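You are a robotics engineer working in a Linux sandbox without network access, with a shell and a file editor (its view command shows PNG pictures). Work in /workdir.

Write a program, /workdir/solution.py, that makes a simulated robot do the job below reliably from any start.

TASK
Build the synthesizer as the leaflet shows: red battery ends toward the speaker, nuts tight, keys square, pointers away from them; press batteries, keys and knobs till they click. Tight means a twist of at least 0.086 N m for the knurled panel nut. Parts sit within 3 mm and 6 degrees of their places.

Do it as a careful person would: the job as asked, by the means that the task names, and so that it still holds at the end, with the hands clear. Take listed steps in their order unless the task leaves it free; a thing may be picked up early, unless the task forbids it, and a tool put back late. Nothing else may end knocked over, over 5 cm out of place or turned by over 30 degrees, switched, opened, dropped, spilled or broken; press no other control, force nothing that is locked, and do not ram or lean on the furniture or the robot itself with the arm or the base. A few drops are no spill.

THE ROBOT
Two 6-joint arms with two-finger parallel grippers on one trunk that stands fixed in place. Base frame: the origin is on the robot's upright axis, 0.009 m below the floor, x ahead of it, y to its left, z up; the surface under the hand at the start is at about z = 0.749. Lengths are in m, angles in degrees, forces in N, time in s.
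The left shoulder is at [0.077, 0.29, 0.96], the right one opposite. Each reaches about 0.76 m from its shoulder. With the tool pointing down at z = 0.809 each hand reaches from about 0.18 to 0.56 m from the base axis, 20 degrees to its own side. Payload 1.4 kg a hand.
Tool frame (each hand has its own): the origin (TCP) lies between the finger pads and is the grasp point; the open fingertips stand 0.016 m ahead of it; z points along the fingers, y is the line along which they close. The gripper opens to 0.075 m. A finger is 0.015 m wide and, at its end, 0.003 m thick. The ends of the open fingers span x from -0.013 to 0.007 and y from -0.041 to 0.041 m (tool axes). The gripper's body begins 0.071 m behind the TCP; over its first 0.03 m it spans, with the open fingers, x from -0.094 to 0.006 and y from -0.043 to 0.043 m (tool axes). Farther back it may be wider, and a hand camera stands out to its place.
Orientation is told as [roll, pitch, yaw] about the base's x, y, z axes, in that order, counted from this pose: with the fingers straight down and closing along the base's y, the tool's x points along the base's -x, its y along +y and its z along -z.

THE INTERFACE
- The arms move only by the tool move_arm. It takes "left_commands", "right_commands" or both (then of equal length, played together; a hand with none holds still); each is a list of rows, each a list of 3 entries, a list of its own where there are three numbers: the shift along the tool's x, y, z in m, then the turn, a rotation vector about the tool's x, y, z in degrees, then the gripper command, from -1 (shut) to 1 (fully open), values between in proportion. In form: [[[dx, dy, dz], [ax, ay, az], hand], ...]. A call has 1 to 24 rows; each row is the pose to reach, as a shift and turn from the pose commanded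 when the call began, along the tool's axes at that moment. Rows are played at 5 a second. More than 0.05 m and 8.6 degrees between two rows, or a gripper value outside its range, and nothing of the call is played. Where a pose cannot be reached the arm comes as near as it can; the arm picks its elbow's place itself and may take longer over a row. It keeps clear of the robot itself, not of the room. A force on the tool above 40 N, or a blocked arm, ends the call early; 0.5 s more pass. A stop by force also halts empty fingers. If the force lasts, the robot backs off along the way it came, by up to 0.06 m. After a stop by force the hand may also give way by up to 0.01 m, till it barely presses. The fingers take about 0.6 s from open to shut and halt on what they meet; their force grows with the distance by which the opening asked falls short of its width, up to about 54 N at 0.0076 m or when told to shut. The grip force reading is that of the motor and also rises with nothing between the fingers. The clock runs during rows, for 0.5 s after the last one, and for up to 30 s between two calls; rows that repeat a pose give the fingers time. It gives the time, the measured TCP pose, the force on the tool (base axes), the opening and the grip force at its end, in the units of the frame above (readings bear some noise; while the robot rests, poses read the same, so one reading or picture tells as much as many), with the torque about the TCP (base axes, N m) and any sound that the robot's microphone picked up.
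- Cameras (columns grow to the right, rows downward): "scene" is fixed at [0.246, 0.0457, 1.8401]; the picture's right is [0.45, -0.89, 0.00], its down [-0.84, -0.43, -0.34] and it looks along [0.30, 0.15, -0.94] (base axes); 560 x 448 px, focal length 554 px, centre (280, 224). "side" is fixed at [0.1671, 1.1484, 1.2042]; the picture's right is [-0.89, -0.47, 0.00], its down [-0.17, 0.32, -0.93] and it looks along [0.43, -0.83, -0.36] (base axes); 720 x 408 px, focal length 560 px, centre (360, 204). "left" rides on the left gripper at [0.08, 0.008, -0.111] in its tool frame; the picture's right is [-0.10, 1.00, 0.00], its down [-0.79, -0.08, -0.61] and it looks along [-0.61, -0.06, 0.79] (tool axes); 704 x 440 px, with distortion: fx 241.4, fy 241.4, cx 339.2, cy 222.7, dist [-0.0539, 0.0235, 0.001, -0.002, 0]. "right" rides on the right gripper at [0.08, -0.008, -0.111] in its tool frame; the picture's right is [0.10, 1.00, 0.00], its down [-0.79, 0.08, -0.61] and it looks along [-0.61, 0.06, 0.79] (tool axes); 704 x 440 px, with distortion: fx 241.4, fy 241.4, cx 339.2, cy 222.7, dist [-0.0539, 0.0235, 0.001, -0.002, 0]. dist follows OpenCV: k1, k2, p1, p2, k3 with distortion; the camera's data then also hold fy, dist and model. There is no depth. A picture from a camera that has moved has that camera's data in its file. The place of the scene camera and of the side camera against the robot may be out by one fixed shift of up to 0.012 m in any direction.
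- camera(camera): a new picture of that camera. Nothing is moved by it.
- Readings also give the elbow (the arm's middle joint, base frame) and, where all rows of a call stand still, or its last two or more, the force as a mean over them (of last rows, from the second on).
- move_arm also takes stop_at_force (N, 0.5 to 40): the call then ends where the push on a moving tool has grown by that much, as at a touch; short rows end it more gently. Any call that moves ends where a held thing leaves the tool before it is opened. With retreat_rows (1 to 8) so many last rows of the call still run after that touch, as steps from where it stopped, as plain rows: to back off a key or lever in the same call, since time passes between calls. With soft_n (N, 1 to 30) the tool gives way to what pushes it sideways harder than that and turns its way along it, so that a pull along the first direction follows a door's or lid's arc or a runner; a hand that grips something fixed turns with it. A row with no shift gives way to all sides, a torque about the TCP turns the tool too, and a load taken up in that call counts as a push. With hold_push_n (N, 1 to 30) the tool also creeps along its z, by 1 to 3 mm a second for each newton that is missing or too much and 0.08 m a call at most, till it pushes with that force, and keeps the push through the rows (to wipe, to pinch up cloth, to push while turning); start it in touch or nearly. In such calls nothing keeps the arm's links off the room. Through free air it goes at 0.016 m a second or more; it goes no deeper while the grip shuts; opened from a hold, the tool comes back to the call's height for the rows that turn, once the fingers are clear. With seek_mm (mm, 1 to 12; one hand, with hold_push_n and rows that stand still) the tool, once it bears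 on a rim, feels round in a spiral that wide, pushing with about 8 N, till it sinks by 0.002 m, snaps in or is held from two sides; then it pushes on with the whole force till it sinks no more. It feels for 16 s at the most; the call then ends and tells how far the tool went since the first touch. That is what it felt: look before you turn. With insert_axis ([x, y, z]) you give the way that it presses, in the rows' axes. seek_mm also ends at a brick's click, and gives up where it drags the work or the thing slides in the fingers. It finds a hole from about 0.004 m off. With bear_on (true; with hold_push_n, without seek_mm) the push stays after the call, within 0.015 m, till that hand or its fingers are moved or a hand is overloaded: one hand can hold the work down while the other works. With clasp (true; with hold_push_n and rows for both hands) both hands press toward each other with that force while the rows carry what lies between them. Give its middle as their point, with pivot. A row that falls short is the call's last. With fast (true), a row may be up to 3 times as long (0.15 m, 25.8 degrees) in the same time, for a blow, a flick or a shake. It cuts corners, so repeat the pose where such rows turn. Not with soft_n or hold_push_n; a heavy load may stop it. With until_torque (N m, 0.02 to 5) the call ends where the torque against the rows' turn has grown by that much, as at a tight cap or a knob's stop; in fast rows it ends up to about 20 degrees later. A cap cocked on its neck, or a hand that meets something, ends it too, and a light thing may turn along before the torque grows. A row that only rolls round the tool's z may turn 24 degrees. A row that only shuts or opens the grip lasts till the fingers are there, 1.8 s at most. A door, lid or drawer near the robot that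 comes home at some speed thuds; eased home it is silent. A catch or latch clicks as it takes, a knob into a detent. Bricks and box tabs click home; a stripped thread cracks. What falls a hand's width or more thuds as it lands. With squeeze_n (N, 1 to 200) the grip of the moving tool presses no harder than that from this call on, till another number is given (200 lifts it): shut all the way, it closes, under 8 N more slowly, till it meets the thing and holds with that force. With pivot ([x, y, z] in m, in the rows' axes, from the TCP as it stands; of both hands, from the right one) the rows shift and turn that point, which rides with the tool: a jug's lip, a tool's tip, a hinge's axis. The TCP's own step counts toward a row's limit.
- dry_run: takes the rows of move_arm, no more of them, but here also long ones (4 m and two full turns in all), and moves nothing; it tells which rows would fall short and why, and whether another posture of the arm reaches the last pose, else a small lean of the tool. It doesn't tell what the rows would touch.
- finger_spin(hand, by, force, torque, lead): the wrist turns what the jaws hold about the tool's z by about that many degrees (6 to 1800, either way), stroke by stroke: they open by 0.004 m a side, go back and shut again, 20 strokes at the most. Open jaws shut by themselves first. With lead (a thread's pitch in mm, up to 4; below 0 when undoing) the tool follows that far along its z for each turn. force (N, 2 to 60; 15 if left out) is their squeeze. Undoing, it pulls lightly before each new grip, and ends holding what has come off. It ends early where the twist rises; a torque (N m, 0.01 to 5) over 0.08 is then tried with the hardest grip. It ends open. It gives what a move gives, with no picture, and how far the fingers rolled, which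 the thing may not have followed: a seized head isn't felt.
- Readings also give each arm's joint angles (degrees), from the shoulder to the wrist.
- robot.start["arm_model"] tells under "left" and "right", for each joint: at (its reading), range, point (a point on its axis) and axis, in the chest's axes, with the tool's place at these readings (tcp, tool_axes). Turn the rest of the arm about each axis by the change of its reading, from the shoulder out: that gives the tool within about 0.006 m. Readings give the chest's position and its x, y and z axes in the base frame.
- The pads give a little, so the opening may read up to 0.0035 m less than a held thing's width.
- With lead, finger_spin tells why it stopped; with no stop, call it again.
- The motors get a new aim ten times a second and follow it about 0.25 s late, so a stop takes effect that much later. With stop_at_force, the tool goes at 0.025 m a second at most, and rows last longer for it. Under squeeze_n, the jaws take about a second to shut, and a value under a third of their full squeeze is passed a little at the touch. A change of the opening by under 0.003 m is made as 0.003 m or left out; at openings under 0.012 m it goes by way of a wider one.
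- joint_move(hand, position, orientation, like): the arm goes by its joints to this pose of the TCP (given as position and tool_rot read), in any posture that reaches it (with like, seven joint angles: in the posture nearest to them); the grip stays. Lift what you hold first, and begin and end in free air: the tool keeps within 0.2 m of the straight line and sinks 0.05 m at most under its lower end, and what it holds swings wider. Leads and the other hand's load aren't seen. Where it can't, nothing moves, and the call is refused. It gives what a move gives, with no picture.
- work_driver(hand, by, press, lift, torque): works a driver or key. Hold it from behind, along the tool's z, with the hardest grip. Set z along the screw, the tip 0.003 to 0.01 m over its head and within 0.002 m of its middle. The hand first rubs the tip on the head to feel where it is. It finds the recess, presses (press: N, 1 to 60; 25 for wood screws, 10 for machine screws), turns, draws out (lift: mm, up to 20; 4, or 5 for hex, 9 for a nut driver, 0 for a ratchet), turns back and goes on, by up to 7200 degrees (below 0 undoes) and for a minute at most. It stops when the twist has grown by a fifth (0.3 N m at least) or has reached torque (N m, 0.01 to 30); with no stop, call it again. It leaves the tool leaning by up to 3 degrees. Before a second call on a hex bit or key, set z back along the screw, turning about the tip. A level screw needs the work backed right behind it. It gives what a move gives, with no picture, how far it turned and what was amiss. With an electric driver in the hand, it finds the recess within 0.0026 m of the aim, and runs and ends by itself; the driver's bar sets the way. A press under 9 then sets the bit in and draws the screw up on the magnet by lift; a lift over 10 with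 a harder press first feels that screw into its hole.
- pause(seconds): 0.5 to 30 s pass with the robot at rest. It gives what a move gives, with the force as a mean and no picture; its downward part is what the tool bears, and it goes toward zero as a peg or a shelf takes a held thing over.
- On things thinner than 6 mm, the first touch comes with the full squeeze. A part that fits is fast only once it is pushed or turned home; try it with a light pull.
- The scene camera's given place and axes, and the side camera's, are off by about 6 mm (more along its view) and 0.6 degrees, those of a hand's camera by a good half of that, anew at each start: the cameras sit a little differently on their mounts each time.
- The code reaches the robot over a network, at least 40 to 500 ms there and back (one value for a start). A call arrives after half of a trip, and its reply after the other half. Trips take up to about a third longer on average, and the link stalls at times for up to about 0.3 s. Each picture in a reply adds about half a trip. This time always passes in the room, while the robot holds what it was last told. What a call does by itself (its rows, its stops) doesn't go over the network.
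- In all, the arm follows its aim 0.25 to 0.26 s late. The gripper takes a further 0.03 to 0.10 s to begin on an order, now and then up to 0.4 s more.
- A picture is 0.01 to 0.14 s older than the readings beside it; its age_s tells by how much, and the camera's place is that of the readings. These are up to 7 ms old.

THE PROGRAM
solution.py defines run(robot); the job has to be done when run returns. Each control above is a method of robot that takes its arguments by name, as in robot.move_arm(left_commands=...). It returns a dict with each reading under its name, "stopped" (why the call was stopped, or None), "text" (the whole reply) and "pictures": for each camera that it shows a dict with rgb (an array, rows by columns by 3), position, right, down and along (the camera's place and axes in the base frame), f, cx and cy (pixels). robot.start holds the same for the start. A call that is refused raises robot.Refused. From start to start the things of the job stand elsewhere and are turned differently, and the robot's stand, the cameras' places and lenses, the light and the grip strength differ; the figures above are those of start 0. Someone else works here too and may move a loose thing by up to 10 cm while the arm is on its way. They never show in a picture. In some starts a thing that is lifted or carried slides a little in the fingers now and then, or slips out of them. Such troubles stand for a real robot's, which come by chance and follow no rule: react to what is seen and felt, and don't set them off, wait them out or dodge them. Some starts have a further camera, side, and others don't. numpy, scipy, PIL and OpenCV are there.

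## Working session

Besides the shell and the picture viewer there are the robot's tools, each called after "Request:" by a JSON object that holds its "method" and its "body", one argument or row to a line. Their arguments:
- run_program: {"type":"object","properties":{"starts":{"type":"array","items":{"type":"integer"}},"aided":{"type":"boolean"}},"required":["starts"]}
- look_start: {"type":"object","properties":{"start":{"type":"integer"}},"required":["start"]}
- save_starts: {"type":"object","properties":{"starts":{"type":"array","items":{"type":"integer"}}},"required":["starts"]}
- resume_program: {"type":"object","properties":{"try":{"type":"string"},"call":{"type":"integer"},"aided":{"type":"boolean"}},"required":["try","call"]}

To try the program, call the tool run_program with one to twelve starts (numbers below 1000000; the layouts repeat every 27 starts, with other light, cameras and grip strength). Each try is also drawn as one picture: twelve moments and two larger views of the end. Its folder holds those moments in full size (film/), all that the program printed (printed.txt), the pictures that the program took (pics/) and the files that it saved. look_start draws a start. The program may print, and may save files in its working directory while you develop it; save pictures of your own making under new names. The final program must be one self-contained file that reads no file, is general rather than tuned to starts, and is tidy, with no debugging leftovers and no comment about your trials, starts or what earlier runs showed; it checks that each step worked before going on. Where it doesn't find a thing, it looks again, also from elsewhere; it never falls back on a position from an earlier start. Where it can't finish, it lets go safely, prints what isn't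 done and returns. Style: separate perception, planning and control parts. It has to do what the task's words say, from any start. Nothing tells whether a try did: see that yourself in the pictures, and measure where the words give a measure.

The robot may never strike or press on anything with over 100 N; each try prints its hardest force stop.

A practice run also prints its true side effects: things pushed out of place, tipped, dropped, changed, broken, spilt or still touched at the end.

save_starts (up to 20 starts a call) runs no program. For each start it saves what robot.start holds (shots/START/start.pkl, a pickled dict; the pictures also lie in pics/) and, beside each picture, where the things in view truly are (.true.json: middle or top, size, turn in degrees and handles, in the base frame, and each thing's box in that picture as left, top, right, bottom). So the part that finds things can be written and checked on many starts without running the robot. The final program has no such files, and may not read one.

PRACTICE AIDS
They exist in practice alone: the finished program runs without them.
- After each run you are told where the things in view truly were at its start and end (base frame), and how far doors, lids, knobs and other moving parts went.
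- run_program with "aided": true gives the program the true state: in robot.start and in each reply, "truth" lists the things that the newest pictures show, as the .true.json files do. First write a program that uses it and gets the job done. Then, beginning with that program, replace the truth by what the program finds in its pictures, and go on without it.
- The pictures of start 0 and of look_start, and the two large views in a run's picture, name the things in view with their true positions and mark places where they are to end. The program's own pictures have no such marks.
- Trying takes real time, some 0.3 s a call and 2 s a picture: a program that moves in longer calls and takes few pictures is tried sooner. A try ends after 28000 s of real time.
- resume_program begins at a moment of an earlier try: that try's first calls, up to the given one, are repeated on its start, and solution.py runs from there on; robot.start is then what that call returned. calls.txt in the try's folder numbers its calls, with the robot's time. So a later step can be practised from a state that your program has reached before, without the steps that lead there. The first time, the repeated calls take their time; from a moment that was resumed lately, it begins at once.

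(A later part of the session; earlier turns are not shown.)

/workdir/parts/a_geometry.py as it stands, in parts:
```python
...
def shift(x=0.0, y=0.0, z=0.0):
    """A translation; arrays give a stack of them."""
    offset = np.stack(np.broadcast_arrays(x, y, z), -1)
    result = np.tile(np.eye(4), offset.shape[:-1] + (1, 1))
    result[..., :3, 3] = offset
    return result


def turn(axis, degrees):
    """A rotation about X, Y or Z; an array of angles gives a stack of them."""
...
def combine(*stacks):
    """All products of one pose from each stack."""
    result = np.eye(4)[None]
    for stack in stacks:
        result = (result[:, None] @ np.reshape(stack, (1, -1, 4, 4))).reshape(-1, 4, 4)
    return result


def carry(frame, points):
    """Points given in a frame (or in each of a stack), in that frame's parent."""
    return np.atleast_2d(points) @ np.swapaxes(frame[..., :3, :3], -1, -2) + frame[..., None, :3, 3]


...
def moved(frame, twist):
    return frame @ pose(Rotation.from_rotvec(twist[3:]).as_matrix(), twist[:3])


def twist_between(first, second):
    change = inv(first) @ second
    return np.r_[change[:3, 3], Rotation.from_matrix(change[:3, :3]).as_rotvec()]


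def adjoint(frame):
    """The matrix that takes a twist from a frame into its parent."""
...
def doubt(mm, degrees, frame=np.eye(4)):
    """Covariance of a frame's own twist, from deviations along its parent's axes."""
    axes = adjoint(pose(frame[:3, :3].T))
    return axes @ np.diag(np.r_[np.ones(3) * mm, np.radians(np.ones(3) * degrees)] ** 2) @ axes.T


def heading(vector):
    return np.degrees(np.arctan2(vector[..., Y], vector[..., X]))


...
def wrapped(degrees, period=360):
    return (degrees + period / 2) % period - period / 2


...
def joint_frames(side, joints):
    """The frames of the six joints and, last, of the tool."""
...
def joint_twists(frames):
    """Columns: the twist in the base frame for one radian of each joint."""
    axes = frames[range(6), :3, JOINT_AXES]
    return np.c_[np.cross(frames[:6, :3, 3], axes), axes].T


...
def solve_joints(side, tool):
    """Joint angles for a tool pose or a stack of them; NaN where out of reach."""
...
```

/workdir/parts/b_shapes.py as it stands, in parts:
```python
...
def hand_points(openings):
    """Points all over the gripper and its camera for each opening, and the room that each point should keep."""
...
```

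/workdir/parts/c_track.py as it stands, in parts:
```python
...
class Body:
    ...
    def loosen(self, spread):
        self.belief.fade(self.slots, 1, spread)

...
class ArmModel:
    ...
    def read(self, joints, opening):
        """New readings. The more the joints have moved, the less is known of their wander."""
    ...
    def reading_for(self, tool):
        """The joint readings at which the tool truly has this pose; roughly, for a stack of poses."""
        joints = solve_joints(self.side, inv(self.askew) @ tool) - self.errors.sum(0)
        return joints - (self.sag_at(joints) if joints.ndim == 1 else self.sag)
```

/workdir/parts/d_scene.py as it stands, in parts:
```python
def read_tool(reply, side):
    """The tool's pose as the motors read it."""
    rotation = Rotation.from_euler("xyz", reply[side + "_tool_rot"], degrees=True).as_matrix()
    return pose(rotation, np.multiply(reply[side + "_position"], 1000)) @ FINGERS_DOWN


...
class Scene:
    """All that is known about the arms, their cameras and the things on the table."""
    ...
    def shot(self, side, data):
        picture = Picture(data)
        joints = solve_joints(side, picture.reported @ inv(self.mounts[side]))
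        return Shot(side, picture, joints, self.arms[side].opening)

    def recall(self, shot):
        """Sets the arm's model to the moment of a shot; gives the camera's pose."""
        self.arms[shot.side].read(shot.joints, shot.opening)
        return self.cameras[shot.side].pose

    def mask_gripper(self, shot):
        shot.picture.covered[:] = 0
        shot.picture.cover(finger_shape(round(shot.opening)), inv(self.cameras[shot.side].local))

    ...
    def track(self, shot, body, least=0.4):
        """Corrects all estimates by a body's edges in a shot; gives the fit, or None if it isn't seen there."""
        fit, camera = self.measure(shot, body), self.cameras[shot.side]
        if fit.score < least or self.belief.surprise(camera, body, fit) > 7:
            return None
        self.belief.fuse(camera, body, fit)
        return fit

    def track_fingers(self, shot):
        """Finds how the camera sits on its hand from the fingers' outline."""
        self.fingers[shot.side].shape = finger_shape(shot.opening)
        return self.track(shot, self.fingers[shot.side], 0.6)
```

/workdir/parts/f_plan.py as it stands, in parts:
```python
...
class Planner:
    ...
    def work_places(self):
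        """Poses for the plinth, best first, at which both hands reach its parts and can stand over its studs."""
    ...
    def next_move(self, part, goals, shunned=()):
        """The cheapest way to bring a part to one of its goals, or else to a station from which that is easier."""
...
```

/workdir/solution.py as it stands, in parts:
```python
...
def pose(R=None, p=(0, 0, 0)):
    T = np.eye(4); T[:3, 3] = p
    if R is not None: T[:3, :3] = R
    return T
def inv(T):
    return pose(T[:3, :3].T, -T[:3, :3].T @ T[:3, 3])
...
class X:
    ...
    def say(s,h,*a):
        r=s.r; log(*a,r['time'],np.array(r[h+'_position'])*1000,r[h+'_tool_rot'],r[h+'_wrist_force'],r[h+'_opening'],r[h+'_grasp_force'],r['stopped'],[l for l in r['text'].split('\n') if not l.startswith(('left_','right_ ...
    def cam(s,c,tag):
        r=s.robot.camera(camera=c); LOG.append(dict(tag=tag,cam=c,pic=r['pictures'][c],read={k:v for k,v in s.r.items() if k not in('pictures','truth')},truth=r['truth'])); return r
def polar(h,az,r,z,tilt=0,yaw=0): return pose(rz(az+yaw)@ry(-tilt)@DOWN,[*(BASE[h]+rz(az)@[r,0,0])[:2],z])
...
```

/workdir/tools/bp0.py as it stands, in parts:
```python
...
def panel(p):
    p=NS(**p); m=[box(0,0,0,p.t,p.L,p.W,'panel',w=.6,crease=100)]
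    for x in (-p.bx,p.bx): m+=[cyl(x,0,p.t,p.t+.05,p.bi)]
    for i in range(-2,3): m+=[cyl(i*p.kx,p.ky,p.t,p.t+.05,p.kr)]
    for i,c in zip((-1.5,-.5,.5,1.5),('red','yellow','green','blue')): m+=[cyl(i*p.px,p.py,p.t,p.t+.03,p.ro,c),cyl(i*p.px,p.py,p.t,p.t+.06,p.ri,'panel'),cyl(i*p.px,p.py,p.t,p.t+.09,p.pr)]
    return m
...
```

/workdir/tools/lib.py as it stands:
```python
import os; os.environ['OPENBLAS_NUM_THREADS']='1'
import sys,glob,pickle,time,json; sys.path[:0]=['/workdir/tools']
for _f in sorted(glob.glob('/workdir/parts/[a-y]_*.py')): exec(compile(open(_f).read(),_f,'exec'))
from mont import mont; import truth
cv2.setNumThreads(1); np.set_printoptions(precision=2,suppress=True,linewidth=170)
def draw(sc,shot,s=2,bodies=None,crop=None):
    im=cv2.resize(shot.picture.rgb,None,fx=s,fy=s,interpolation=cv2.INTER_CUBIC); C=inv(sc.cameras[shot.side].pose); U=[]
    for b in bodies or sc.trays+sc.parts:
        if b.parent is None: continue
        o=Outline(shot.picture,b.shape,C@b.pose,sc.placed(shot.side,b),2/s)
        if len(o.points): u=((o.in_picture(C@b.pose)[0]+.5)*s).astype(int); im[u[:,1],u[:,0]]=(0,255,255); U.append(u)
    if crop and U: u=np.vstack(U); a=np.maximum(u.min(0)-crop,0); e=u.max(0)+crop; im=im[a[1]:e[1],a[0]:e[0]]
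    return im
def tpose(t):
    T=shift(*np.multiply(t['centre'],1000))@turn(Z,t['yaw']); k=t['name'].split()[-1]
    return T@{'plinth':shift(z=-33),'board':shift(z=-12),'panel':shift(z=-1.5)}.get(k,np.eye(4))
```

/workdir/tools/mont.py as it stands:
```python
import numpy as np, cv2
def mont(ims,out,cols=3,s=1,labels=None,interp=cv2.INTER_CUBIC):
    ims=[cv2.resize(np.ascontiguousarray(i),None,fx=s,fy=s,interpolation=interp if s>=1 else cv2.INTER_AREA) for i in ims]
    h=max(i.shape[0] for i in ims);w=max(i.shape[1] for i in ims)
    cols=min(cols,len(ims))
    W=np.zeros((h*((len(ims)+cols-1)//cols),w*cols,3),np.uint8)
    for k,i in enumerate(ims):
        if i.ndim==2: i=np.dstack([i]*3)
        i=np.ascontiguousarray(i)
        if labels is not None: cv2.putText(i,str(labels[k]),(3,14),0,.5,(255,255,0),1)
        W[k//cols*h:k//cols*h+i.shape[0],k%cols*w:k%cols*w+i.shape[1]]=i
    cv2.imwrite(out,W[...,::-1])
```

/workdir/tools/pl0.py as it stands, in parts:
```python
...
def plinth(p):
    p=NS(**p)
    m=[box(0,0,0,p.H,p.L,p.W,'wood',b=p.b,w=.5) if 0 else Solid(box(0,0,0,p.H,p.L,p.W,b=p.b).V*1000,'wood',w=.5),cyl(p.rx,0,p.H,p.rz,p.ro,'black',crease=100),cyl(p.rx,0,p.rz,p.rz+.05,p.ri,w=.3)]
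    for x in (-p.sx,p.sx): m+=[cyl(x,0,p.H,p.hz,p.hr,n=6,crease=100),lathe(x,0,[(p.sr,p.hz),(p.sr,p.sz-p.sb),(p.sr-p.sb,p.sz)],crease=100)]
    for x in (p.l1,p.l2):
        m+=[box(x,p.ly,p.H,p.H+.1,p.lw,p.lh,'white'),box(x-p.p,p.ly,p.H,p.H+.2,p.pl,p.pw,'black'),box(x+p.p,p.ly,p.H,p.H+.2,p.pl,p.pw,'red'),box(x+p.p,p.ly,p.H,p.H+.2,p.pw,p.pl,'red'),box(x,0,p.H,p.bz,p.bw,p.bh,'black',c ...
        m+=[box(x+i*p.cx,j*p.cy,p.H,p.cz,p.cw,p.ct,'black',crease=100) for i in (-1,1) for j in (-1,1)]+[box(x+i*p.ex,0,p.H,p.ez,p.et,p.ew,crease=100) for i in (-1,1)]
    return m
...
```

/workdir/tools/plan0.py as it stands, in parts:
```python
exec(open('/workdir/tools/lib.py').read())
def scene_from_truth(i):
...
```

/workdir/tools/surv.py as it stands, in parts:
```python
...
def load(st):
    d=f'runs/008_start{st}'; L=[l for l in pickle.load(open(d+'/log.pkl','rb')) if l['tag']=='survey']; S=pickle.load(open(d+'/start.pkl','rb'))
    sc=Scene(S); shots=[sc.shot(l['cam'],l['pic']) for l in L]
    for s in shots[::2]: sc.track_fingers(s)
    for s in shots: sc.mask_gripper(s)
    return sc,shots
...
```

```bash
cd /workdir && cat > parts/g_control.py <<'EOF'
# =============================================================================
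# Control: moving one arm
# =============================================================================

class Setback(Exception):
    """A step has not worked; the job looks again and tries anew."""


class Arm:
    """The joints are soft and stick, so fine moves carry a small, fading shake that works them loose."""
    FRICTION = np.array([0.3, 0.75, -0.55, 0.35, 0.45, 0.35])
    STIFFNESS = np.array([80, 80, 80, 10, 10, 10])
    TRAVEL_HEIGHT = 95

    def __init__(self, robot, scene, side):
        self.robot, self.scene, self.side = robot, scene, side
        self.model = scene.arms[side]
        self.aim, self.aim_known = self.model.reading, False
        self.droop = np.zeros(6)
        self.opening = 75
        self.load = None
        self.heard = ""

    def tool_at(self, joints):
        return joint_frames(self.side, joints)[-1]

    def order(self, control, **arguments):
        reply = control(**arguments)
        for side, model in self.scene.arms.items():
            model.read(solve_joints(side, read_tool(reply, side)), 1000 * reply[side + "_opening"])
        self.heard += reply["text"]
        return reply

    def play(self, path, **options):
        """Plays joint angles, one set to a row."""
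        for first in range(0, len(path), 24):
            batch, start = path[first:first + 24], self.tool_at(self.aim)
            twists = [twist_between(start, self.tool_at(joints)) for joints in batch]
            rows = [[(t[:3] / 1000).tolist(), np.degrees(t[3:]).tolist(), self.opening / 37.5 - 1] for t in twists]
            reply = self.order(self.robot.move_arm, **{self.side + "_commands": rows}, **options)
            self.aim = batch[-1]
            if reply["stopped"]:
                self.aim, self.aim_known = self.model.reading + self.droop, False
                raise Setback(reply["stopped"])

    def steps(self, waypoints, mm=40, degrees=7):
        """The way from the present aim through the waypoints, cut into rows."""
        path = []
        for start, end in zip([self.aim, *waypoints], waypoints):
            tools = [self.tool_at(joints) for joints in np.linspace(start, end, 5)]
            twists = np.array([twist_between(a, b) for a, b in zip(tools, tools[1:])])
            count = 4 * max(norm(twists[:, :3], axis=1).max() / mm, np.degrees(norm(twists[:, 3:], axis=1)).max() / degrees)
            path += list(np.linspace(start, end, int(np.ceil(count - 1e-3)) + 1)[1:])
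        return path

    def raised(self, joints, mm):
        """Joint angles for the tool that much higher; at full stretch the shoulder lifts it."""
        higher = solve_joints(self.side, shift(z=mm) @ self.tool_at(joints))
        if ((higher > JOINT_LOW - 1) & (higher < JOINT_HIGH + 1)).all():
            return higher
        reach = norm((self.tool_at(joints)[:3, 3] - SHOULDERS[self.side])[:2])
        return joints - np.eye(6)[1] * np.degrees(mm / reach)

    def aloft(self, joints):
        """The same posture, raised till hand and load pass over everything."""
        points = hand_points(75)[0]
        if self.load:
            points = np.vstack([points, carry(self.load.local, self.load.shape.points)])
        lowest = carry(self.model.askew @ self.tool_at(joints + self.model.errors[0]), points)[:, Z].min()
        return self.raised(joints, max(self.scene.table.pose[Z, 3] + self.TRAVEL_HEIGHT - lowest, 0))

    def jump(self, joints):
        """A move in free air that needs no knowledge of the present aim."""
        tool = self.tool_at(joints)
        angles = Rotation.from_matrix((tool @ FINGERS_DOWN)[:3, :3]).as_euler("xyz", degrees=True)
        self.order(self.robot.joint_move, hand=self.side, position=(tool[:3, 3] / 1000).tolist(),
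                   orientation=angles.tolist())
        self.aim, self.aim_known = joints, True

    def travel(self, joints):
        """Up, across and down."""
        if not self.aim_known:
            self.play(self.steps([self.raised(self.aloft(self.aim), 20)]))
            self.jump(self.aim)
        across = np.linspace(self.aim, joints, 2 + int(abs(joints - self.aim).max() / 25))
        self.play(self.steps([self.aloft(between) for between in across] + [joints]))

    def hover(self, tool, height=HOVER):
        self.travel(self.raised(self.joints_for(tool), height))

    def lift(self, mm):
        self.play(self.steps([self.raised(self.aim, mm)], 12))

    def joints_for(self, tool):
        joints = self.model.reading_for(tool)
        if not np.isfinite(joints).all():
            raise Setback("out of reach")
        return joints + self.droop

    def shaken(self, path, strength=2.5):
        sizes = np.r_[np.full(len(path), strength), np.linspace(3.2, 1, 6), 0]
        rows = path + (path or [self.aim])[-1:] * 7
        return [joints + self.FRICTION * size * (-1) ** k for k, (joints, size) in enumerate(zip(rows, sizes))]

    def ease(self, tool, mm=8):
        """A slow, shaken move; gives by how much the tool has missed its aim."""
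        self.play(self.shaken(self.steps([self.joints_for(tool)], mm, 2)))
        return self.model.pose[:3, 3] - tool[:3, 3]

    def settle(self, tool, within=0.6):
        """Brings the tool to a pose in free air, and learns how far the joints droop there."""
        for _ in range(4):
            miss = self.ease(tool)
            self.droop += 0.7 * (self.aim - self.model.reading - self.droop)
            if norm(miss) < within:
                break

    def jaws(self, opening, **options):
        self.opening = opening
        self.play([self.aim] * 2, **options)

    def yielding(self, force):
        """How far the joints give way while the fingertips push with this force."""
        frames = joint_frames(self.side, self.model.reading)
        tip = carry(frames[-1], [0, 0, FINGERTIP])[0]
        return np.degrees(np.r_[force, np.cross(tip, force)] @ joint_twists(frames) / 1000 / self.STIFFNESS)
EOF
mkdir -p dev && cat > dev/log.py <<'EOF'
# ---- dev harness
import pickle, time, os, traceback
np.set_printoptions(precision=2,suppress=True,linewidth=170); cv2.setNumThreads(1)
_F=None
def log(*a):
    global _F
    if _F is None: _F=open('log.txt','w')
    print(*a,file=_F,flush=True)
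class Spy:
    def __init__(s,robot):
        s.robot=robot; s.start=robot.start; s.Refused=robot.Refused; s.n=0; s.last=robot.start; s.f=open('replies.pkl','wb'); pickle.dump(robot.start,s.f)
    def __getattr__(s,name):
        def call(**kw):
            s.n+=1
            try: r=getattr(s.robot,name)(**kw)
            except s.Refused as e: log('  #',s.n,name,'REFUSED',e); pickle.dump((name,kw,str(e)),s.f); raise
            keep=dict(r); keep['pictures']={c:{**p,'rgb':cv2.imencode('.png',p['rgb'],[cv2.IMWRITE_PNG_COMPRESSION,1])[1]} for c,p in r['pictures'].items()}
            pickle.dump((name,kw,keep),s.f); s.f.flush()
            if name!='camera':
                s.last=r; t=[l for l in r['text'].split('\n') if l and not l.startswith(('left_','right_','chest','time')) and 'joints allow' not in l]
                if t or r['stopped']: log('  #',s.n,name,r['time'],r['stopped'] or '',t)
            return r
        return call
def rel(a,b):
    t=twist_between(a,b); return np.r_[t[:3],np.degrees(t[3:])]
def tpose(t):
    T=shift(*np.multiply(t['centre'],1000))@turn(Z,t['yaw']); k=t['name'].split()[-1]
    return T@{'plinth':shift(z=-33),'board':shift(z=-12),'panel':shift(z=-1.5)}.get(k,np.eye(4))
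def polar(h,az,r,z,tilt=0,yaw=0): return shift(*SHOULDERS[h][:2],z)@turn(Z,az)@shift(r)@turn(Z,yaw)@turn(Y,-tilt)@FINGERS_DOWN
def run(robot):
    t0=time.process_time(); spy=Spy(robot)
    try: main(spy)
    except Exception: log(traceback.format_exc()); print('CRASH')
    log('cpu',round(time.process_time()-t0),'calls',spy.n,'time',spy.last['time'])
EOF
cat > build.py <<'EOF'
import sys,glob
src='\n\n'.join(open(f).read() for f in sorted(glob.glob('/workdir/parts/[a-y]_*.py')))
for f in sys.argv[1:]: src+='\n\n'+open(f'/workdir/dev/{f}.py').read()
compile(src,'solution.py','exec'); open('/workdir/solution.py','w').write(src); print(src.count('\n'),'lines')
EOF
cat > dev/aid.py <<'EOF'
import json,glob
def all_truth(i):
    out=[]
    for f in sorted(glob.glob(f'/workdir/shots/{i%27}/pics/*.true.json')):
        for t in json.load(open(f))['things']:
            if not any(o['name']==t['name'] and o['centre']==t['centre'] for o in out): out.append(t)
    return out
class Lab:
    def __init__(s,robot):
        s.robot=robot; s.sc=sc=Scene(robot.start); s.pl=Planner(sc); s.arms={h:Arm(robot,sc,h) for h in SHOULDERS}
        s.st=int(os.getcwd().split('start')[-1].split('_')[0]); th=all_truth(s.st); z=tpose([t for t in th if 'plinth' in t['name']][0])[2,3]
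        for t in th:
            for b in sc.parts:
                if b.parent is None and b.name in t['name']:
                    b.put(sc.table,shift(z=-z)@tpose(t),doubt((1,1,.3),(0,0,1)) if t['tilt']==0 else doubt(1,(2*(b.kind!='battery'),7,1))); break
        sc.trays[1].put(sc.table,sc.panel.local@turn(Z,90)@shift(-95.5,0,-18),doubt(1,1)); sc.trays[0].put(sc.table,sc.trays[1].local@shift(0,590),doubt((15,15,0),(0,0,3)))
        for h in ('right','left'):
            s.arms[h].jump(solve_joints(h,polar(h,50*np.sign(SHOULDERS[h][1]),250,930)))
        s.active=None
        for h in ('right','left'):
            a=s.use(h); d=(sc.plinth.pose[:3,3]-SHOULDERS[h]); az=heading(d); r=min(norm(d[:2]),460)
            for k,(dr,yaw) in enumerate([(0,0),(-60,60),(-60,-60)]):
                a.travel(solve_joints(h,polar(h,az,r+dr,880,10,yaw))); sh=s.look(h,[sc.plinth,sc.board,sc.panel]+sc.trays,True)
    def use(s,h):
        if s.active not in (h,None): o=s.active; s.arms[o].travel(solve_joints(o,polar(o,50*np.sign(SHOULDERS[o][1]),250,930)))
        s.active=h; return s.arms[h]
    def look(s,h,bodies,fingers=False):
        sc=s.sc; r=s.robot.camera(camera=h); s.truth=r.get('truth'); sh=sc.shot(h,r['pictures'][h]); sc.recall(sh)
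        if fingers: sc.track_fingers(sh)
        sc.mask_gripper(sh); out=[]
        for b in bodies:
            f=sc.track(sh,b,.45); out.append(f'{b.kind} {f.score if f else 0:.2f}')
        log('   look',s.robot.n,*out); return sh
    def true(s,b):
        c=[t for t in s.truth or [] if b.name in t['name']]
        if c: t=min(c,key=lambda t:norm(tpose(t)[:3,3]-b.pose[:3,3])); return f"{b.name} est-true {b.pose[:3,3]-tpose(t)[:3,3]} yaw {wrapped(heading(b.pose[:,0])-t['yaw']):.1f} tilt {t['tilt']} in plinth {carry(inv(s.sc.plinth.pose),tpose(t)[:3,3])[0]}"
    def pick(s,b,m,squeeze=30):
        a=s.use(m.side); g=m.grasp; sc=s.sc; a.opening=g.opening
        a.hover(b.pose@g.grips); s.look(m.side,[b],True); log(s.true(b))
        a.settle(shift(z=16)@b.pose@g.grips,1.0); s.look(m.side,[b])
        miss=a.ease(b.pose@g.grips); a.jaws(0,squeeze_n=squeeze); log('pick',b.name,'miss',miss,'opening',a.model.opening,'droop',a.droop)
        local=inv(a.model.pose)@b.pose; ideal=inv(g.grips); e=twist_between(np.eye(4),local@g.grips)*[1,0,1,0,1,0]
        local=moved(np.eye(4),e)@ideal; A=adjoint(inv(local)@shift(z=12))
        b.put(a.model,local,A@doubt((1,.3,.6),(1.5,2,1.5))@A.T); a.load=b
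        a.lift(30); log(' lifted opening',a.model.opening); return a
    def drop(s,a,parent,opening):
        b=a.load; T=b.pose; a.jaws(opening); a.load=None; b.put(parent,inv(parent.pose)@T,doubt(1.5,2)); a.lift(40)
    def press(s,a,forces):
        base=a.model.reading+a.droop; T0=a.model.pose
        for F in forces:
            a.heard=''; a.play(a.steps([base+a.yielding(np.array([0,0,-F]))],6,3)); r=s.robot.last
            log('  press',F,'moved',a.model.pose[:3,3]-T0[:3,3],'F',r[a.side+'_wrist_force'],'lag',a.aim-a.model.reading)
            if 'click' in a.heard: break
        a.play(a.steps([base],12,4))
EOF
cat > dev/e1.py <<'EOF'
def main(robot):
    L=Lab(robot); sc=L.sc; pl=L.pl; P=sc.plinth
    m=pl.next_move(P,pl.work_places()); a=L.pick(P,m,200)
    a.hover(m.goal@inv(P.local)); L.look(a.side,[P]); log('in hand',rel(inv(m.grasp.grips),P.local),'lag',a.aim-a.model.reading)
    log(a.ease(shift(z=-1)@m.goal@inv(P.local))); L.drop(a,sc.table,m.grasp.opening)
    P.put(sc.table,shift(*P.local[:2,3])@turn(Z,heading(P.local[:,0])),doubt((5,5,0),(0,0,3))); L.look(a.side,[P]); log(L.true(P))
    for b,seat,sym in [(sc.batteries[0],shift(HOLDERS[0],0,29.8),turn(X,np.arange(-30,31,10))),(sc.batteries[1],shift(HOLDERS[1],0,29.8),turn(X,np.arange(-30,31,10))),(sc.speaker,shift(68,0,30),turn(Z,np.arange(0,360,15))),(sc.board,shift(z=41),np.eye(4))]:
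        m=pl.next_move(b,combine(P.pose@shift(z=2),seat,sym)); log('MOVE',b.name,m.cost,m.side,m.final)
        if not m.final: continue
        a=L.pick(b,m); goal=inv(P.pose@shift(z=2))@m.goal; up=28 if b is sc.board else 16
        a.hover(P.pose@goal@inv(b.local),up+25); L.look(a.side,[P,b]); log('in hand',rel(inv(m.grasp.grips),b.local),L.true(b))
        a.settle(shift(z=up)@P.pose@goal@inv(b.local)); L.look(a.side,[P,b]); log('in hand',rel(inv(m.grasp.grips),b.local),'above',rel(P.pose@goal,b.pose))
        a.ease(shift(z=-3)@P.pose@goal@inv(b.local),2); log('down',rel(P.pose@goal,b.pose))
        if b.kind=='battery': L.press(a,[5,10,15,20,25,30])
        L.drop(a,P,m.grasp.opening-4); P.loosen(doubt((1,1,0),(0,0,.5))); L.look(a.side,[P,b]); log('result',rel(goal,b.local),L.true(b))
    a.lift(60)
EOF
python build.py log aid e1
```

```text
1260 lines
```

Request:
{"method": "run_program", "body": {
  "starts": [5,8,24],
  "aided": true
}}

```text
start 5: the program ran to its end; ended at 272 s after 121 calls; force stops 0; side effects: none; picture: runs/009_start5/film.png
truly, at the start (base frame, m): synthesizer plinth middle [0.311, 0.236, 0.777], turned 20.0 degrees; speaker middle [0.414, 0.422, 0.762], turned -48.0 degrees; circuit board middle [0.572, 0.429, 0.772], turned 61.0 degrees; front panel middle [0.542, -0.109, 0.763], turned -96.0 degrees; battery middle [0.494, 0.569, 0.759], turned 96.0 degrees; battery middle [0.321, 0.488, 0.751], turned 4.0 degrees; knurled panel nut middle [0.361, -0.11, 0.758], turned -97.0 degrees; knurled panel nut middle [0.208, 0.036, 0.75], turned 173.0 degrees; key cap middle [0.49, -0.015, 0.758], turned 158.0 degrees; key cap middle [0.467, -0.052, 0.758], turned -96.0 degrees; key cap middle [0.486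, -0.096, 0.758], turned -150.0 degrees; key cap middle [0.458, -0.151, 0.758], turned -96.0 degrees; key cap middle [0.454, -0.211, 0.758], turned -20.0 degrees; red knob middle [0.361, -0.053, 0.76], turned -61.0 degrees; yellow knob middle [0.324, -0.117, 0.76], turned -35.0 degrees; green knob middle [0.392, -0.21, 0.76], turned -173.0 degrees
truly, at the end (base frame, m): synthesizer plinth middle [0.289, 0.201, 0.777], turned -90.0 degrees; speaker middle [0.289, 0.134, 0.772], turned -44.0 degrees; circuit board middle [0.289, 0.201, 0.798], turned -90.0 degrees; front panel middle [0.542, -0.109, 0.763], turned -96.0 degrees; battery middle [0.289, 0.271, 0.773], turned -90.0 degrees; battery middle [0.289, 0.209, 0.773], turned -90.0 degrees; knurled panel nut middle [0.361, -0.11, 0.758], turned -97.0 degrees; knurled panel nut middle [0.208, 0.036, 0.75], turned 173.0 degrees; key cap middle [0.49, -0.015, 0.758], turned 158.0 degrees; key cap middle [0.467, -0.052, 0.758], turned -96.0 degrees; key cap middle [0.486, -0.096, 0.758], turned -150.0 degrees; key cap middle [0.458, -0.151, 0.758], turned -96.0 degrees; key cap middle [0.454, -0.211, 0.758], turned -20.0 degrees; red knob middle [0.361, -0.053, 0.76], turned -61.0 degrees; yellow knob middle [0.324, -0.117, 0.76], turned -35.0 degrees; green knob middle [0.392, -0.21, 0.76], turned -173.0 degrees

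start 8: the program ran to its end; ended at 77 s after 36 calls; force stops 0; side effects: sy cell1 is still touched; picture: runs/009_start8/film.png
truly, at the start (base frame, m): synthesizer plinth middle [0.286, 0.098, 0.775], turned 17.0 degrees; speaker middle [0.36, 0.52, 0.76], turned -138.0 degrees; circuit board middle [0.58, 0.368, 0.768], turned -103.0 degrees; front panel middle [0.551, -0.152, 0.761], turned -92.0 degrees; battery middle [0.318, 0.42, 0.749], turned 87.0 degrees; battery middle [0.279, 0.425, 0.749], turned 80.0 degrees; knurled panel nut middle [0.353, -0.26, 0.756], turned -72.0 degrees; knurled panel nut middle [0.233, -0.014, 0.748], turned 27.0 degrees; key cap middle [0.453, -0.004, 0.748], turned -172.0 degrees; key cap middle [0.473, -0.099, 0.756], turned -92.0 degrees; key cap middle [0.471, -0.149, 0.756], turned -92.0 degrees; key cap middle [0.502, -0.051, 0.756], turned -157.0 degrees; key cap middle [0.483, -0.184, 0.756], turned 133.0 degrees; red knob middle [0.361, -0.193, 0.758], turned 26.0 degrees; yellow knob middle [0.306, -0.139, 0.75], turned 77.0 degrees; green knob middle [0.399, -0.126, 0.758], turned -110.0 degrees
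truly, at the end (base frame, m): synthesizer plinth middle [0.289, 0.14, 0.775], turned -90.0 degrees; speaker middle [0.36, 0.52, 0.76], turned -138.0 degrees; circuit board middle [0.58, 0.368, 0.768], turned -103.0 degrees; front panel middle [0.551, -0.152, 0.761], turned -92.0 degrees; battery middle [0.322, 0.42, 0.749], turned 86.0 degrees; battery middle [0.279, 0.425, 0.749], turned 80.0 degrees; knurled panel nut middle [0.353, -0.26, 0.756], turned -72.0 degrees; knurled panel nut middle [0.233, -0.014, 0.748], turned 27.0 degrees; key cap middle [0.453, -0.004, 0.748], turned -172.0 degrees; key cap middle [0.473, -0.099, 0.756], turned -92.0 degrees; key cap middle [0.471, -0.149, 0.756], turned -92.0 degrees; key cap middle [0.502, -0.051, 0.756], turned -157.0 degrees; key cap middle [0.483, -0.184, 0.756], turned 133.0 degrees; red knob middle [0.361, -0.193, 0.758], turned 26.0 degrees; yellow knob middle [0.306, -0.139, 0.75], turned 77.0 degrees; green knob middle [0.399, -0.126, 0.758], turned -110.0 degrees
CRASH

start 24: the program ran to its end; ended at 255 s after 125 calls; force stops 0; side effects: none; picture: runs/009_start24/film.png
truly, at the start (base frame, m): synthesizer plinth middle [0.397, 0.223, 0.768], turned 145.0 degrees; speaker middle [0.257, 0.397, 0.745], turned 2.0 degrees; circuit board middle [0.592, 0.449, 0.765], turned -95.0 degrees; front panel middle [0.526, -0.145, 0.755], turned -100.0 degrees; battery middle [0.484, 0.576, 0.75], turned 104.0 degrees; battery middle [0.506, 0.34, 0.75], turned -24.0 degrees; knurled panel nut middle [0.323, -0.019, 0.75], turned 104.0 degrees; knurled panel nut middle [0.324, -0.209, 0.75], turned 155.0 degrees; key cap middle [0.492, -0.013, 0.75], turned 110.0 degrees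; key cap middle [0.456, -0.082, 0.75], turned -100.0 degrees; key cap middle [0.448, -0.132, 0.75], turned -100.0 degrees; key cap middle [0.464, -0.186, 0.75], turned -163.0 degrees; key cap middle [0.451, -0.229, 0.75], turned -99.0 degrees; red knob middle [0.236, -0.087, 0.743], turned 49.0 degrees; yellow knob middle [0.211, -0.001, 0.743], turned 79.0 degrees; green knob middle [0.347, 0.028, 0.743], turned 9.0 degrees
truly, at the end (base frame, m): synthesizer plinth middle [0.309, 0.207, 0.768], turned -90.0 degrees; speaker middle [0.31, 0.14, 0.763], turned -58.0 degrees; circuit board middle [0.31, 0.208, 0.789], turned -90.0 degrees; front panel middle [0.526, -0.145, 0.755], turned -100.0 degrees; battery middle [0.309, 0.277, 0.764], turned -90.0 degrees; battery middle [0.309, 0.215, 0.764], turned -90.0 degrees; knurled panel nut middle [0.323, -0.019, 0.75], turned 104.0 degrees; knurled panel nut middle [0.324, -0.209, 0.75], turned 155.0 degrees; key cap middle [0.492, -0.013, 0.75], turned 110.0 degrees; key cap middle [0.456, -0.082, 0.75], turned -100.0 degrees; key cap middle [0.448, -0.132, 0.75], turned -100.0 degrees; key cap middle [0.464, -0.186, 0.75], turned -163.0 degrees; key cap middle [0.451, -0.229, 0.75], turned -99.0 degrees; red knob middle [0.236, -0.087, 0.743], turned 49.0 degrees; yellow knob middle [0.211, -0.001, 0.743], turned 79.0 degrees; green knob middle [0.347, 0.028, 0.743], turned 9.0 degrees
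```

```bash
cd /workdir; cut -c1-200 runs/009_start5/log.txt; tail -12 runs/009_start8/log.txt | cut -c1-200
```

```text
   look 4 plinth 0.68 board 0.00 panel 0.58 tray 0.52 tray 0.79
   look 6 plinth 0.62 board 0.00 panel 0.00 tray 0.50 tray 0.83
   look 8 plinth 0.66 board 0.00 panel 0.00 tray 0.56 tray 0.73
   look 11 plinth 0.62 board 0.00 panel 0.69 tray 0.53 tray 0.52
   look 13 plinth 0.60 board 0.00 panel 0.70 tray 0.00 tray 0.00
   look 15 plinth 0.56 board 0.75 panel 0.00 tray 0.73 tray 0.46
   look 17 plinth 0.61
plinth est-true [ 0.31 -0.31  2.94] yaw 0.2 tilt 0 in plinth [-0.18  0.4  -2.94]
   look 20 plinth 0.60
pick plinth miss [-0.25  0.01 -0.01] opening 20.5 droop [-0.01 -0.19 -0.    0.03  0.06  0.01]
 lifted opening 20.5
   look 25 plinth 0.66
in hand [ 0.8  -0.32  0.11 -0.48 -0.18 -0.06] lag [-0.35  0.15 -0.41  0.58 -0.96  0.03]
[-1.55 -2.41  1.27]
   look 29 plinth 0.64
plinth est-true [-0.89  0.46  2.87] yaw -0.0 tilt 0 in plinth [ 0.46  0.89 -2.87]
MOVE battery 0.7915650488726476 left True
   look 32 battery 0.00
battery est-true [0.   0.   2.86] yaw 0.0 tilt 9 in plinth [-367.64  203.73   12.14]
   look 34 battery 0.00
pick battery miss [-1.28 -0.48 -0.53] opening 13.0 droop [ 0.   -0.19 -0.07  0.05 -0.11  0.01]
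 lifted opening 13.0
   look 40 plinth 0.65 battery 0.66
in hand [ 1.92 -0.13 -1.5  -0.73 -2.04  0.38] battery est-true [-1.15 -0.84  2.26] yaw 0.8 tilt 8 in plinth [-69.85   3.32  74.23]
   look 45 plinth 0.62 battery 0.68
in hand [ 1.41 -0.12 -0.8  -0.99 -1.54  0.33] above [ 0.11 -0.99 16.57 -0.24  0.41 -0.21]
  # 46 move_arm 114.7  ['heard: snap']
down [ 0.2   0.53  0.82 -0.1   0.06  0.29]
  press 5 moved [-0.58 -0.37 -0.09] F [1.1, -0.6, 4.0] lag [-0.04  0.69  0.4  -0.1   0.64 -0.04]
  press 10 moved [-0.86 -0.83 -0.38] F [-0.7, -0.2, 6.3] lag [ 0.    1.37  1.   -0.12  1.37 -0.03]
  press 15 moved [-1.24 -0.7  -1.58] F [1.0, -0.5, 9.8] lag [-0.15  1.92  1.46  0.12  1.97 -0.11]
  press 20 moved [-1.51 -1.24 -2.28] F [0.9, -0.1, 15.2] lag [ 0.01  2.55  1.93  0.32  2.74 -0.07]
  press 25 moved [-1.8  -1.33 -2.68] F [0.6, 0.4, 17.9] lag [ 0.05  3.26  2.41  0.43  3.58 -0.05]
  press 30 moved [-2.43 -0.52 -5.98] F [1.5, -0.5, 19.5] lag [-0.18  3.4   2.61  1.3   4.27 -0.32]
   look 56 plinth 0.60 battery 0.79
result [ 1.28 -0.09  0.96 -1.13  2.13 -0.02] battery est-true [ 0.03 -0.87  4.12] yaw -0.0 tilt 9 in plinth [-69.6   -0.11  26.65]
MOVE battery 0.3531097164232342 left True
   look 58 battery 0.67
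battery est-true [0.08 0.47 2.27] yaw 0.3 tilt 9 in plinth [-286.79   31.19    4.62]
   look 60 battery 0.67
pick battery miss [ 0.32  0.97 -0.01] opening 13.2 droop [-0.03 -0.03 -0.26  0.09 -0.18 -0.04]
 lifted opening 13.0
   look 65 plinth 0.64 battery 0.71
in hand [-0.3  -0.08  1.32 -0.49  0.74  0.1 ] battery est-true [-0.99  0.27  4.26] yaw 0.5 tilt 9 in plinth [-5.86  4.17 72.72]
   look 70 plinth 0.71 battery 0.74
in hand [-0.77 -0.05  2.05 -0.77  1.96  0.1 ] above [-1.23  0.08 16.35 -0.34  1.32  0.07]
  # 71 move_arm 165.9  ['heard: snap']
down [-0.77  0.08  2.02  0.15  0.6   0.14]
  press 5 moved [-0.38 -0.38  0.  ] F [-1.2, 0.1, 3.3] lag [-0.11  0.78  0.48 -0.51  0.75 -0.14]
  press 10 moved [-0.96 -0.75 -0.31] F [-0.7, -0.2, 7.1] lag [-0.02  1.63  0.89 -0.68  1.59 -0.07]
  press 15 moved [-0.86 -0.65 -0.91] F [-0.1, -0.2, 11.8] lag [-0.14  2.3   1.46 -0.89  2.34 -0.22]
  press 20 moved [-1.42 -0.92 -2.02] F [0.3, -0.3, 14.1] lag [ 0.02  3.01  1.76 -0.78  3.27 -0.08]
  press 25 moved [-1.4  -0.53 -3.82] F [0.6, 0.6, 17.1] lag [-0.15  3.47  2.19 -0.63  4.05 -0.19]
  press 30 moved [-2.07 -0.14 -4.6 ] F [-0.1, -0.7, 22.2] lag [-0.16  4.09  2.67 -0.97  4.86 -0.31]
   look 81 plinth 0.65 battery 0.81
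result [ 1.18 -0.29  1.56 -0.4   4.95 -0.13] battery est-true [-0.53 -0.33  4.47] yaw -0.0 tilt 9 in plinth [-7.41  0.5  26.88]
MOVE speaker 0.13454418759152673 left True
   look 83 speaker 0.00
speaker est-true [0.   0.   2.12] yaw 0.0 tilt 0 in plinth [-220.02  126.16   15.88]
   look 88 speaker 0.45
pick speaker miss [-0.92 -1.2   1.09] opening 38.6 droop [-0.   -0.15 -0.01 -0.03 -0.13 -0.03]
 lifted opening 38.6
   look 93 plinth 0.58 speaker 0.49
in hand [ 0.39  0.16 -2.95 -0.11 -2.13 -0.14] speaker est-true [-0.17  0.86  3.02] yaw -0.3 tilt 1 in plinth [68.73  4.27 70.87]
   look 96 plinth 0.57 speaker 0.00
in hand [ 0.39  0.16 -2.95 -0.09 -2.12 -0.14] above [-0.08 -0.58 16.06 -0.1   0.02 -0.21]
down [ 0.66  0.41 -1.54  0.22 -0.24  0.31]
   look 100 plinth 0.58 speaker 0.61
result [-1.03  0.47  2.18  1.25 -3.05  0.76] speaker est-true [-0.83  1.24  6.64] yaw -0.1 tilt 0 in plinth [68.2   0.32 25.77]
MOVE circuit board 1.8350750340516202 left True
   look 102 board 0.54
circuit board est-true [0.09 0.03 2.65] yaw 0.2 tilt 4 in plinth [-226.18  284.2    13.86]
   look 105 board 0.52
pick circuit board miss [ 0.12 -0.05  2.79] opening 13.0 droop [ 0.01 -0.38  0.19  0.11 -0.03 -0.13]
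 lifted opening 13.0
   look 111 plinth 0.00 board 0.60
in hand [ 0.29 -0.19 -2.54 -0.31 -0.25 -0.18] circuit board est-true [-0.5   0.39  4.46] yaw -0.1 tilt 1 in plinth [-2.91 -0.4  89.89]
   look 116 plinth 0.00 board 0.59
in hand [ 0.27 -0.14 -2.42 -0.04 -0.34 -0.11] above [-0.02  0.31 27.86  0.26 -0.01  0.15]
down [ 0.81  0.47  2.94 -0.   -0.31  0.05]
   look 120 plinth 0.75 board 0.62
result [ 0.45  0.22  3.3  -0.27 -0.11 -0.18] circuit board est-true [-0.98  1.3   4.91] yaw 0.1 tilt 0 in plinth [ 1.65  1.3  39.5 ]
cpu 5 calls 121 time 271.9
    a=L.pick(b,m); goal=inv(P.pose@shift(z=2))@m.goal; up=28 if b is sc.board else 16
  File "solution.py", line 1229, in pick
    miss=a.ease(b.pose@g.grips); a.jaws(0,squeeze_n=squeeze); log('pick',b.name,'miss',miss,'opening',a.model.opening,'droop',a.droop)
                                 ~~~~~~^^^^^^^^^^^^^^^^^^^^^
  File "solution.py", line 1144, in jaws
    self.play([self.aim] * 2, **options)
    ~~~~~~~~~^^^^^^^^^^^^^^^^^^^^^^^^^^^
  File "solution.py", line 1068, in play
    raise Setback(reply["stopped"])
<run_path>.Setback: stopped in row 1 (left hand): the held thing left the tool; the commanded pose is now the measured one

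cpu 2 calls 36 time 77.0
```

```bash
cd /workdir && ls runs/009_start5 && du -sh runs/009_start5 && cat > tools/replay.py <<'EOF'
exec(open('/workdir/tools/lib.py').read())
def records(run):
    f=open(f'/workdir/runs/{run}/replies.pkl','rb'); S=pickle.load(f); R=[]
    try:
        while 1: R.append(pickle.load(f))
    except Exception: pass
    return S,R
def decode(r): return {**r,'pictures':{c:{**p,'rgb':cv2.imdecode(p['rgb'],1)} for c,p in r['pictures'].items()}}
class End(BaseException): pass
class Fake:
    class Refused(Exception): pass
    def __init__(s,run,upto=10**9): s.start,s.R=records(run); s.R=s.R[:upto]; s.n=0; s.last=s.start
    def __getattr__(s,name):
        def call(**kw):
            while name=='camera' and s.n<len(s.R) and s.R[s.n][0]!='camera': s.n+=1
            if s.n>=len(s.R): raise End
            if name!='camera' and s.R[s.n][0]=='camera': return s.last
            r=s.R[s.n][2]; s.n+=1
            if isinstance(r,str): raise s.Refused(r)
            if name!='camera': s.last=r
            return decode(r)
        return call
def dev(*names):
    for n in names: exec(compile(open(f'/workdir/dev/{n}.py').read(),n,'exec'),globals())
def replay(run,upto=10**9):
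    os.chdir(f'/workdir/runs/{run}')
    try: main(Fake(run,upto))
    except End: pass
    finally: os.chdir('/workdir')
EOF
cat > /tmp/r1.py <<'EOF'
exec(open('/workdir/tools/replay.py').read()); dev('log','aid','e1'); log=lambda *a:None
ims=[];lab=[]; old=Lab.look
def look(s,h,bodies,f=False):
    sh=old(s,h,bodies,f)
    if s.robot.n in (32,45,56,83,96,100,105,111,120):
        im=draw(s.sc,sh,2,bodies); ims.append(im[240:620,400:960] if s.robot.n<111 else cv2.resize(im[0:760,120:1240],None,fx=.5,fy=.5,interpolation=cv2.INTER_AREA)); lab.append(s.robot.n)
    return sh
Lab.look=look; replay('009_start5'); mont(ims,'v/a.png',3,1,lab)
EOF
python /tmp/r1.py; grep -E "#|down|result|pick" runs/009_start24/log.txt | cut -c1-180
```

```text
calls.txt
film
film.png
log.txt
pics
printed.txt
replies.pkl
solution.py
38M	runs/009_start5
pick plinth miss [-0.16  0.04 -1.08] opening 20.5 droop [-0.07 -0.12  0.11 -0.09 -0.1  -0.1 ]
pick battery miss [-1.77 -0.93 -1.84] opening 13.0 droop [-0.07 -0.32  0.28 -0.07  0.05 -0.16]
down [-1.    0.32  2.14 -0.29  0.51  0.23]
  # 51 move_arm 110.4  ['heard: snap']
result [ 0.27  0.02  2.83 -1.19 -2.13 -0.19] battery est-true [-0.25  0.41  5.53] yaw -0.1 tilt 23 in plinth [-69.33   0.28  27.11]
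pick battery miss [-1.3   0.79 -2.08] opening 13.0 droop [ 0.01 -0.01 -0.06  0.15 -0.12  0.  ]
down [ 0.96 -0.06  5.95  0.15  0.55 -0.04]
  # 79 move_arm 161.9  ['heard: snap']
result [ 1.17 -0.56  1.91 -0.94  3.37  0.23] battery est-true [-0.27 -1.98  4.33] yaw 0.1 tilt 6 in plinth [-9.09  0.09 27.3 ]
pick speaker miss [-0.54  0.49  0.22] opening 38.5 droop [ 0.02 -0.11  0.08 -0.11 -0.02  0.02]
down [ 0.86  1.44  4.15  0.6  -0.21  0.04]
result [-1.15  0.14  2.9   1.18 -3.2  -0.76] speaker est-true [-1.88  0.82  6.71] yaw -2.8 tilt 0 in plinth [67.74  1.43 26.2 ]
pick circuit board miss [0.54 0.25 1.9 ] opening 13.2 droop [ 0.03 -0.05  0.23 -0.23 -0.06 -0.05]
down [-1.04  1.46  2.89  0.4   0.83  0.06]
result [-1.17  0.23  3.71  0.14 -0.21 -0.02] circuit board est-true [-1.03  0.9   4.54] yaw 0.2 tilt 0 in plinth [-0.12  1.45 40.15]
```

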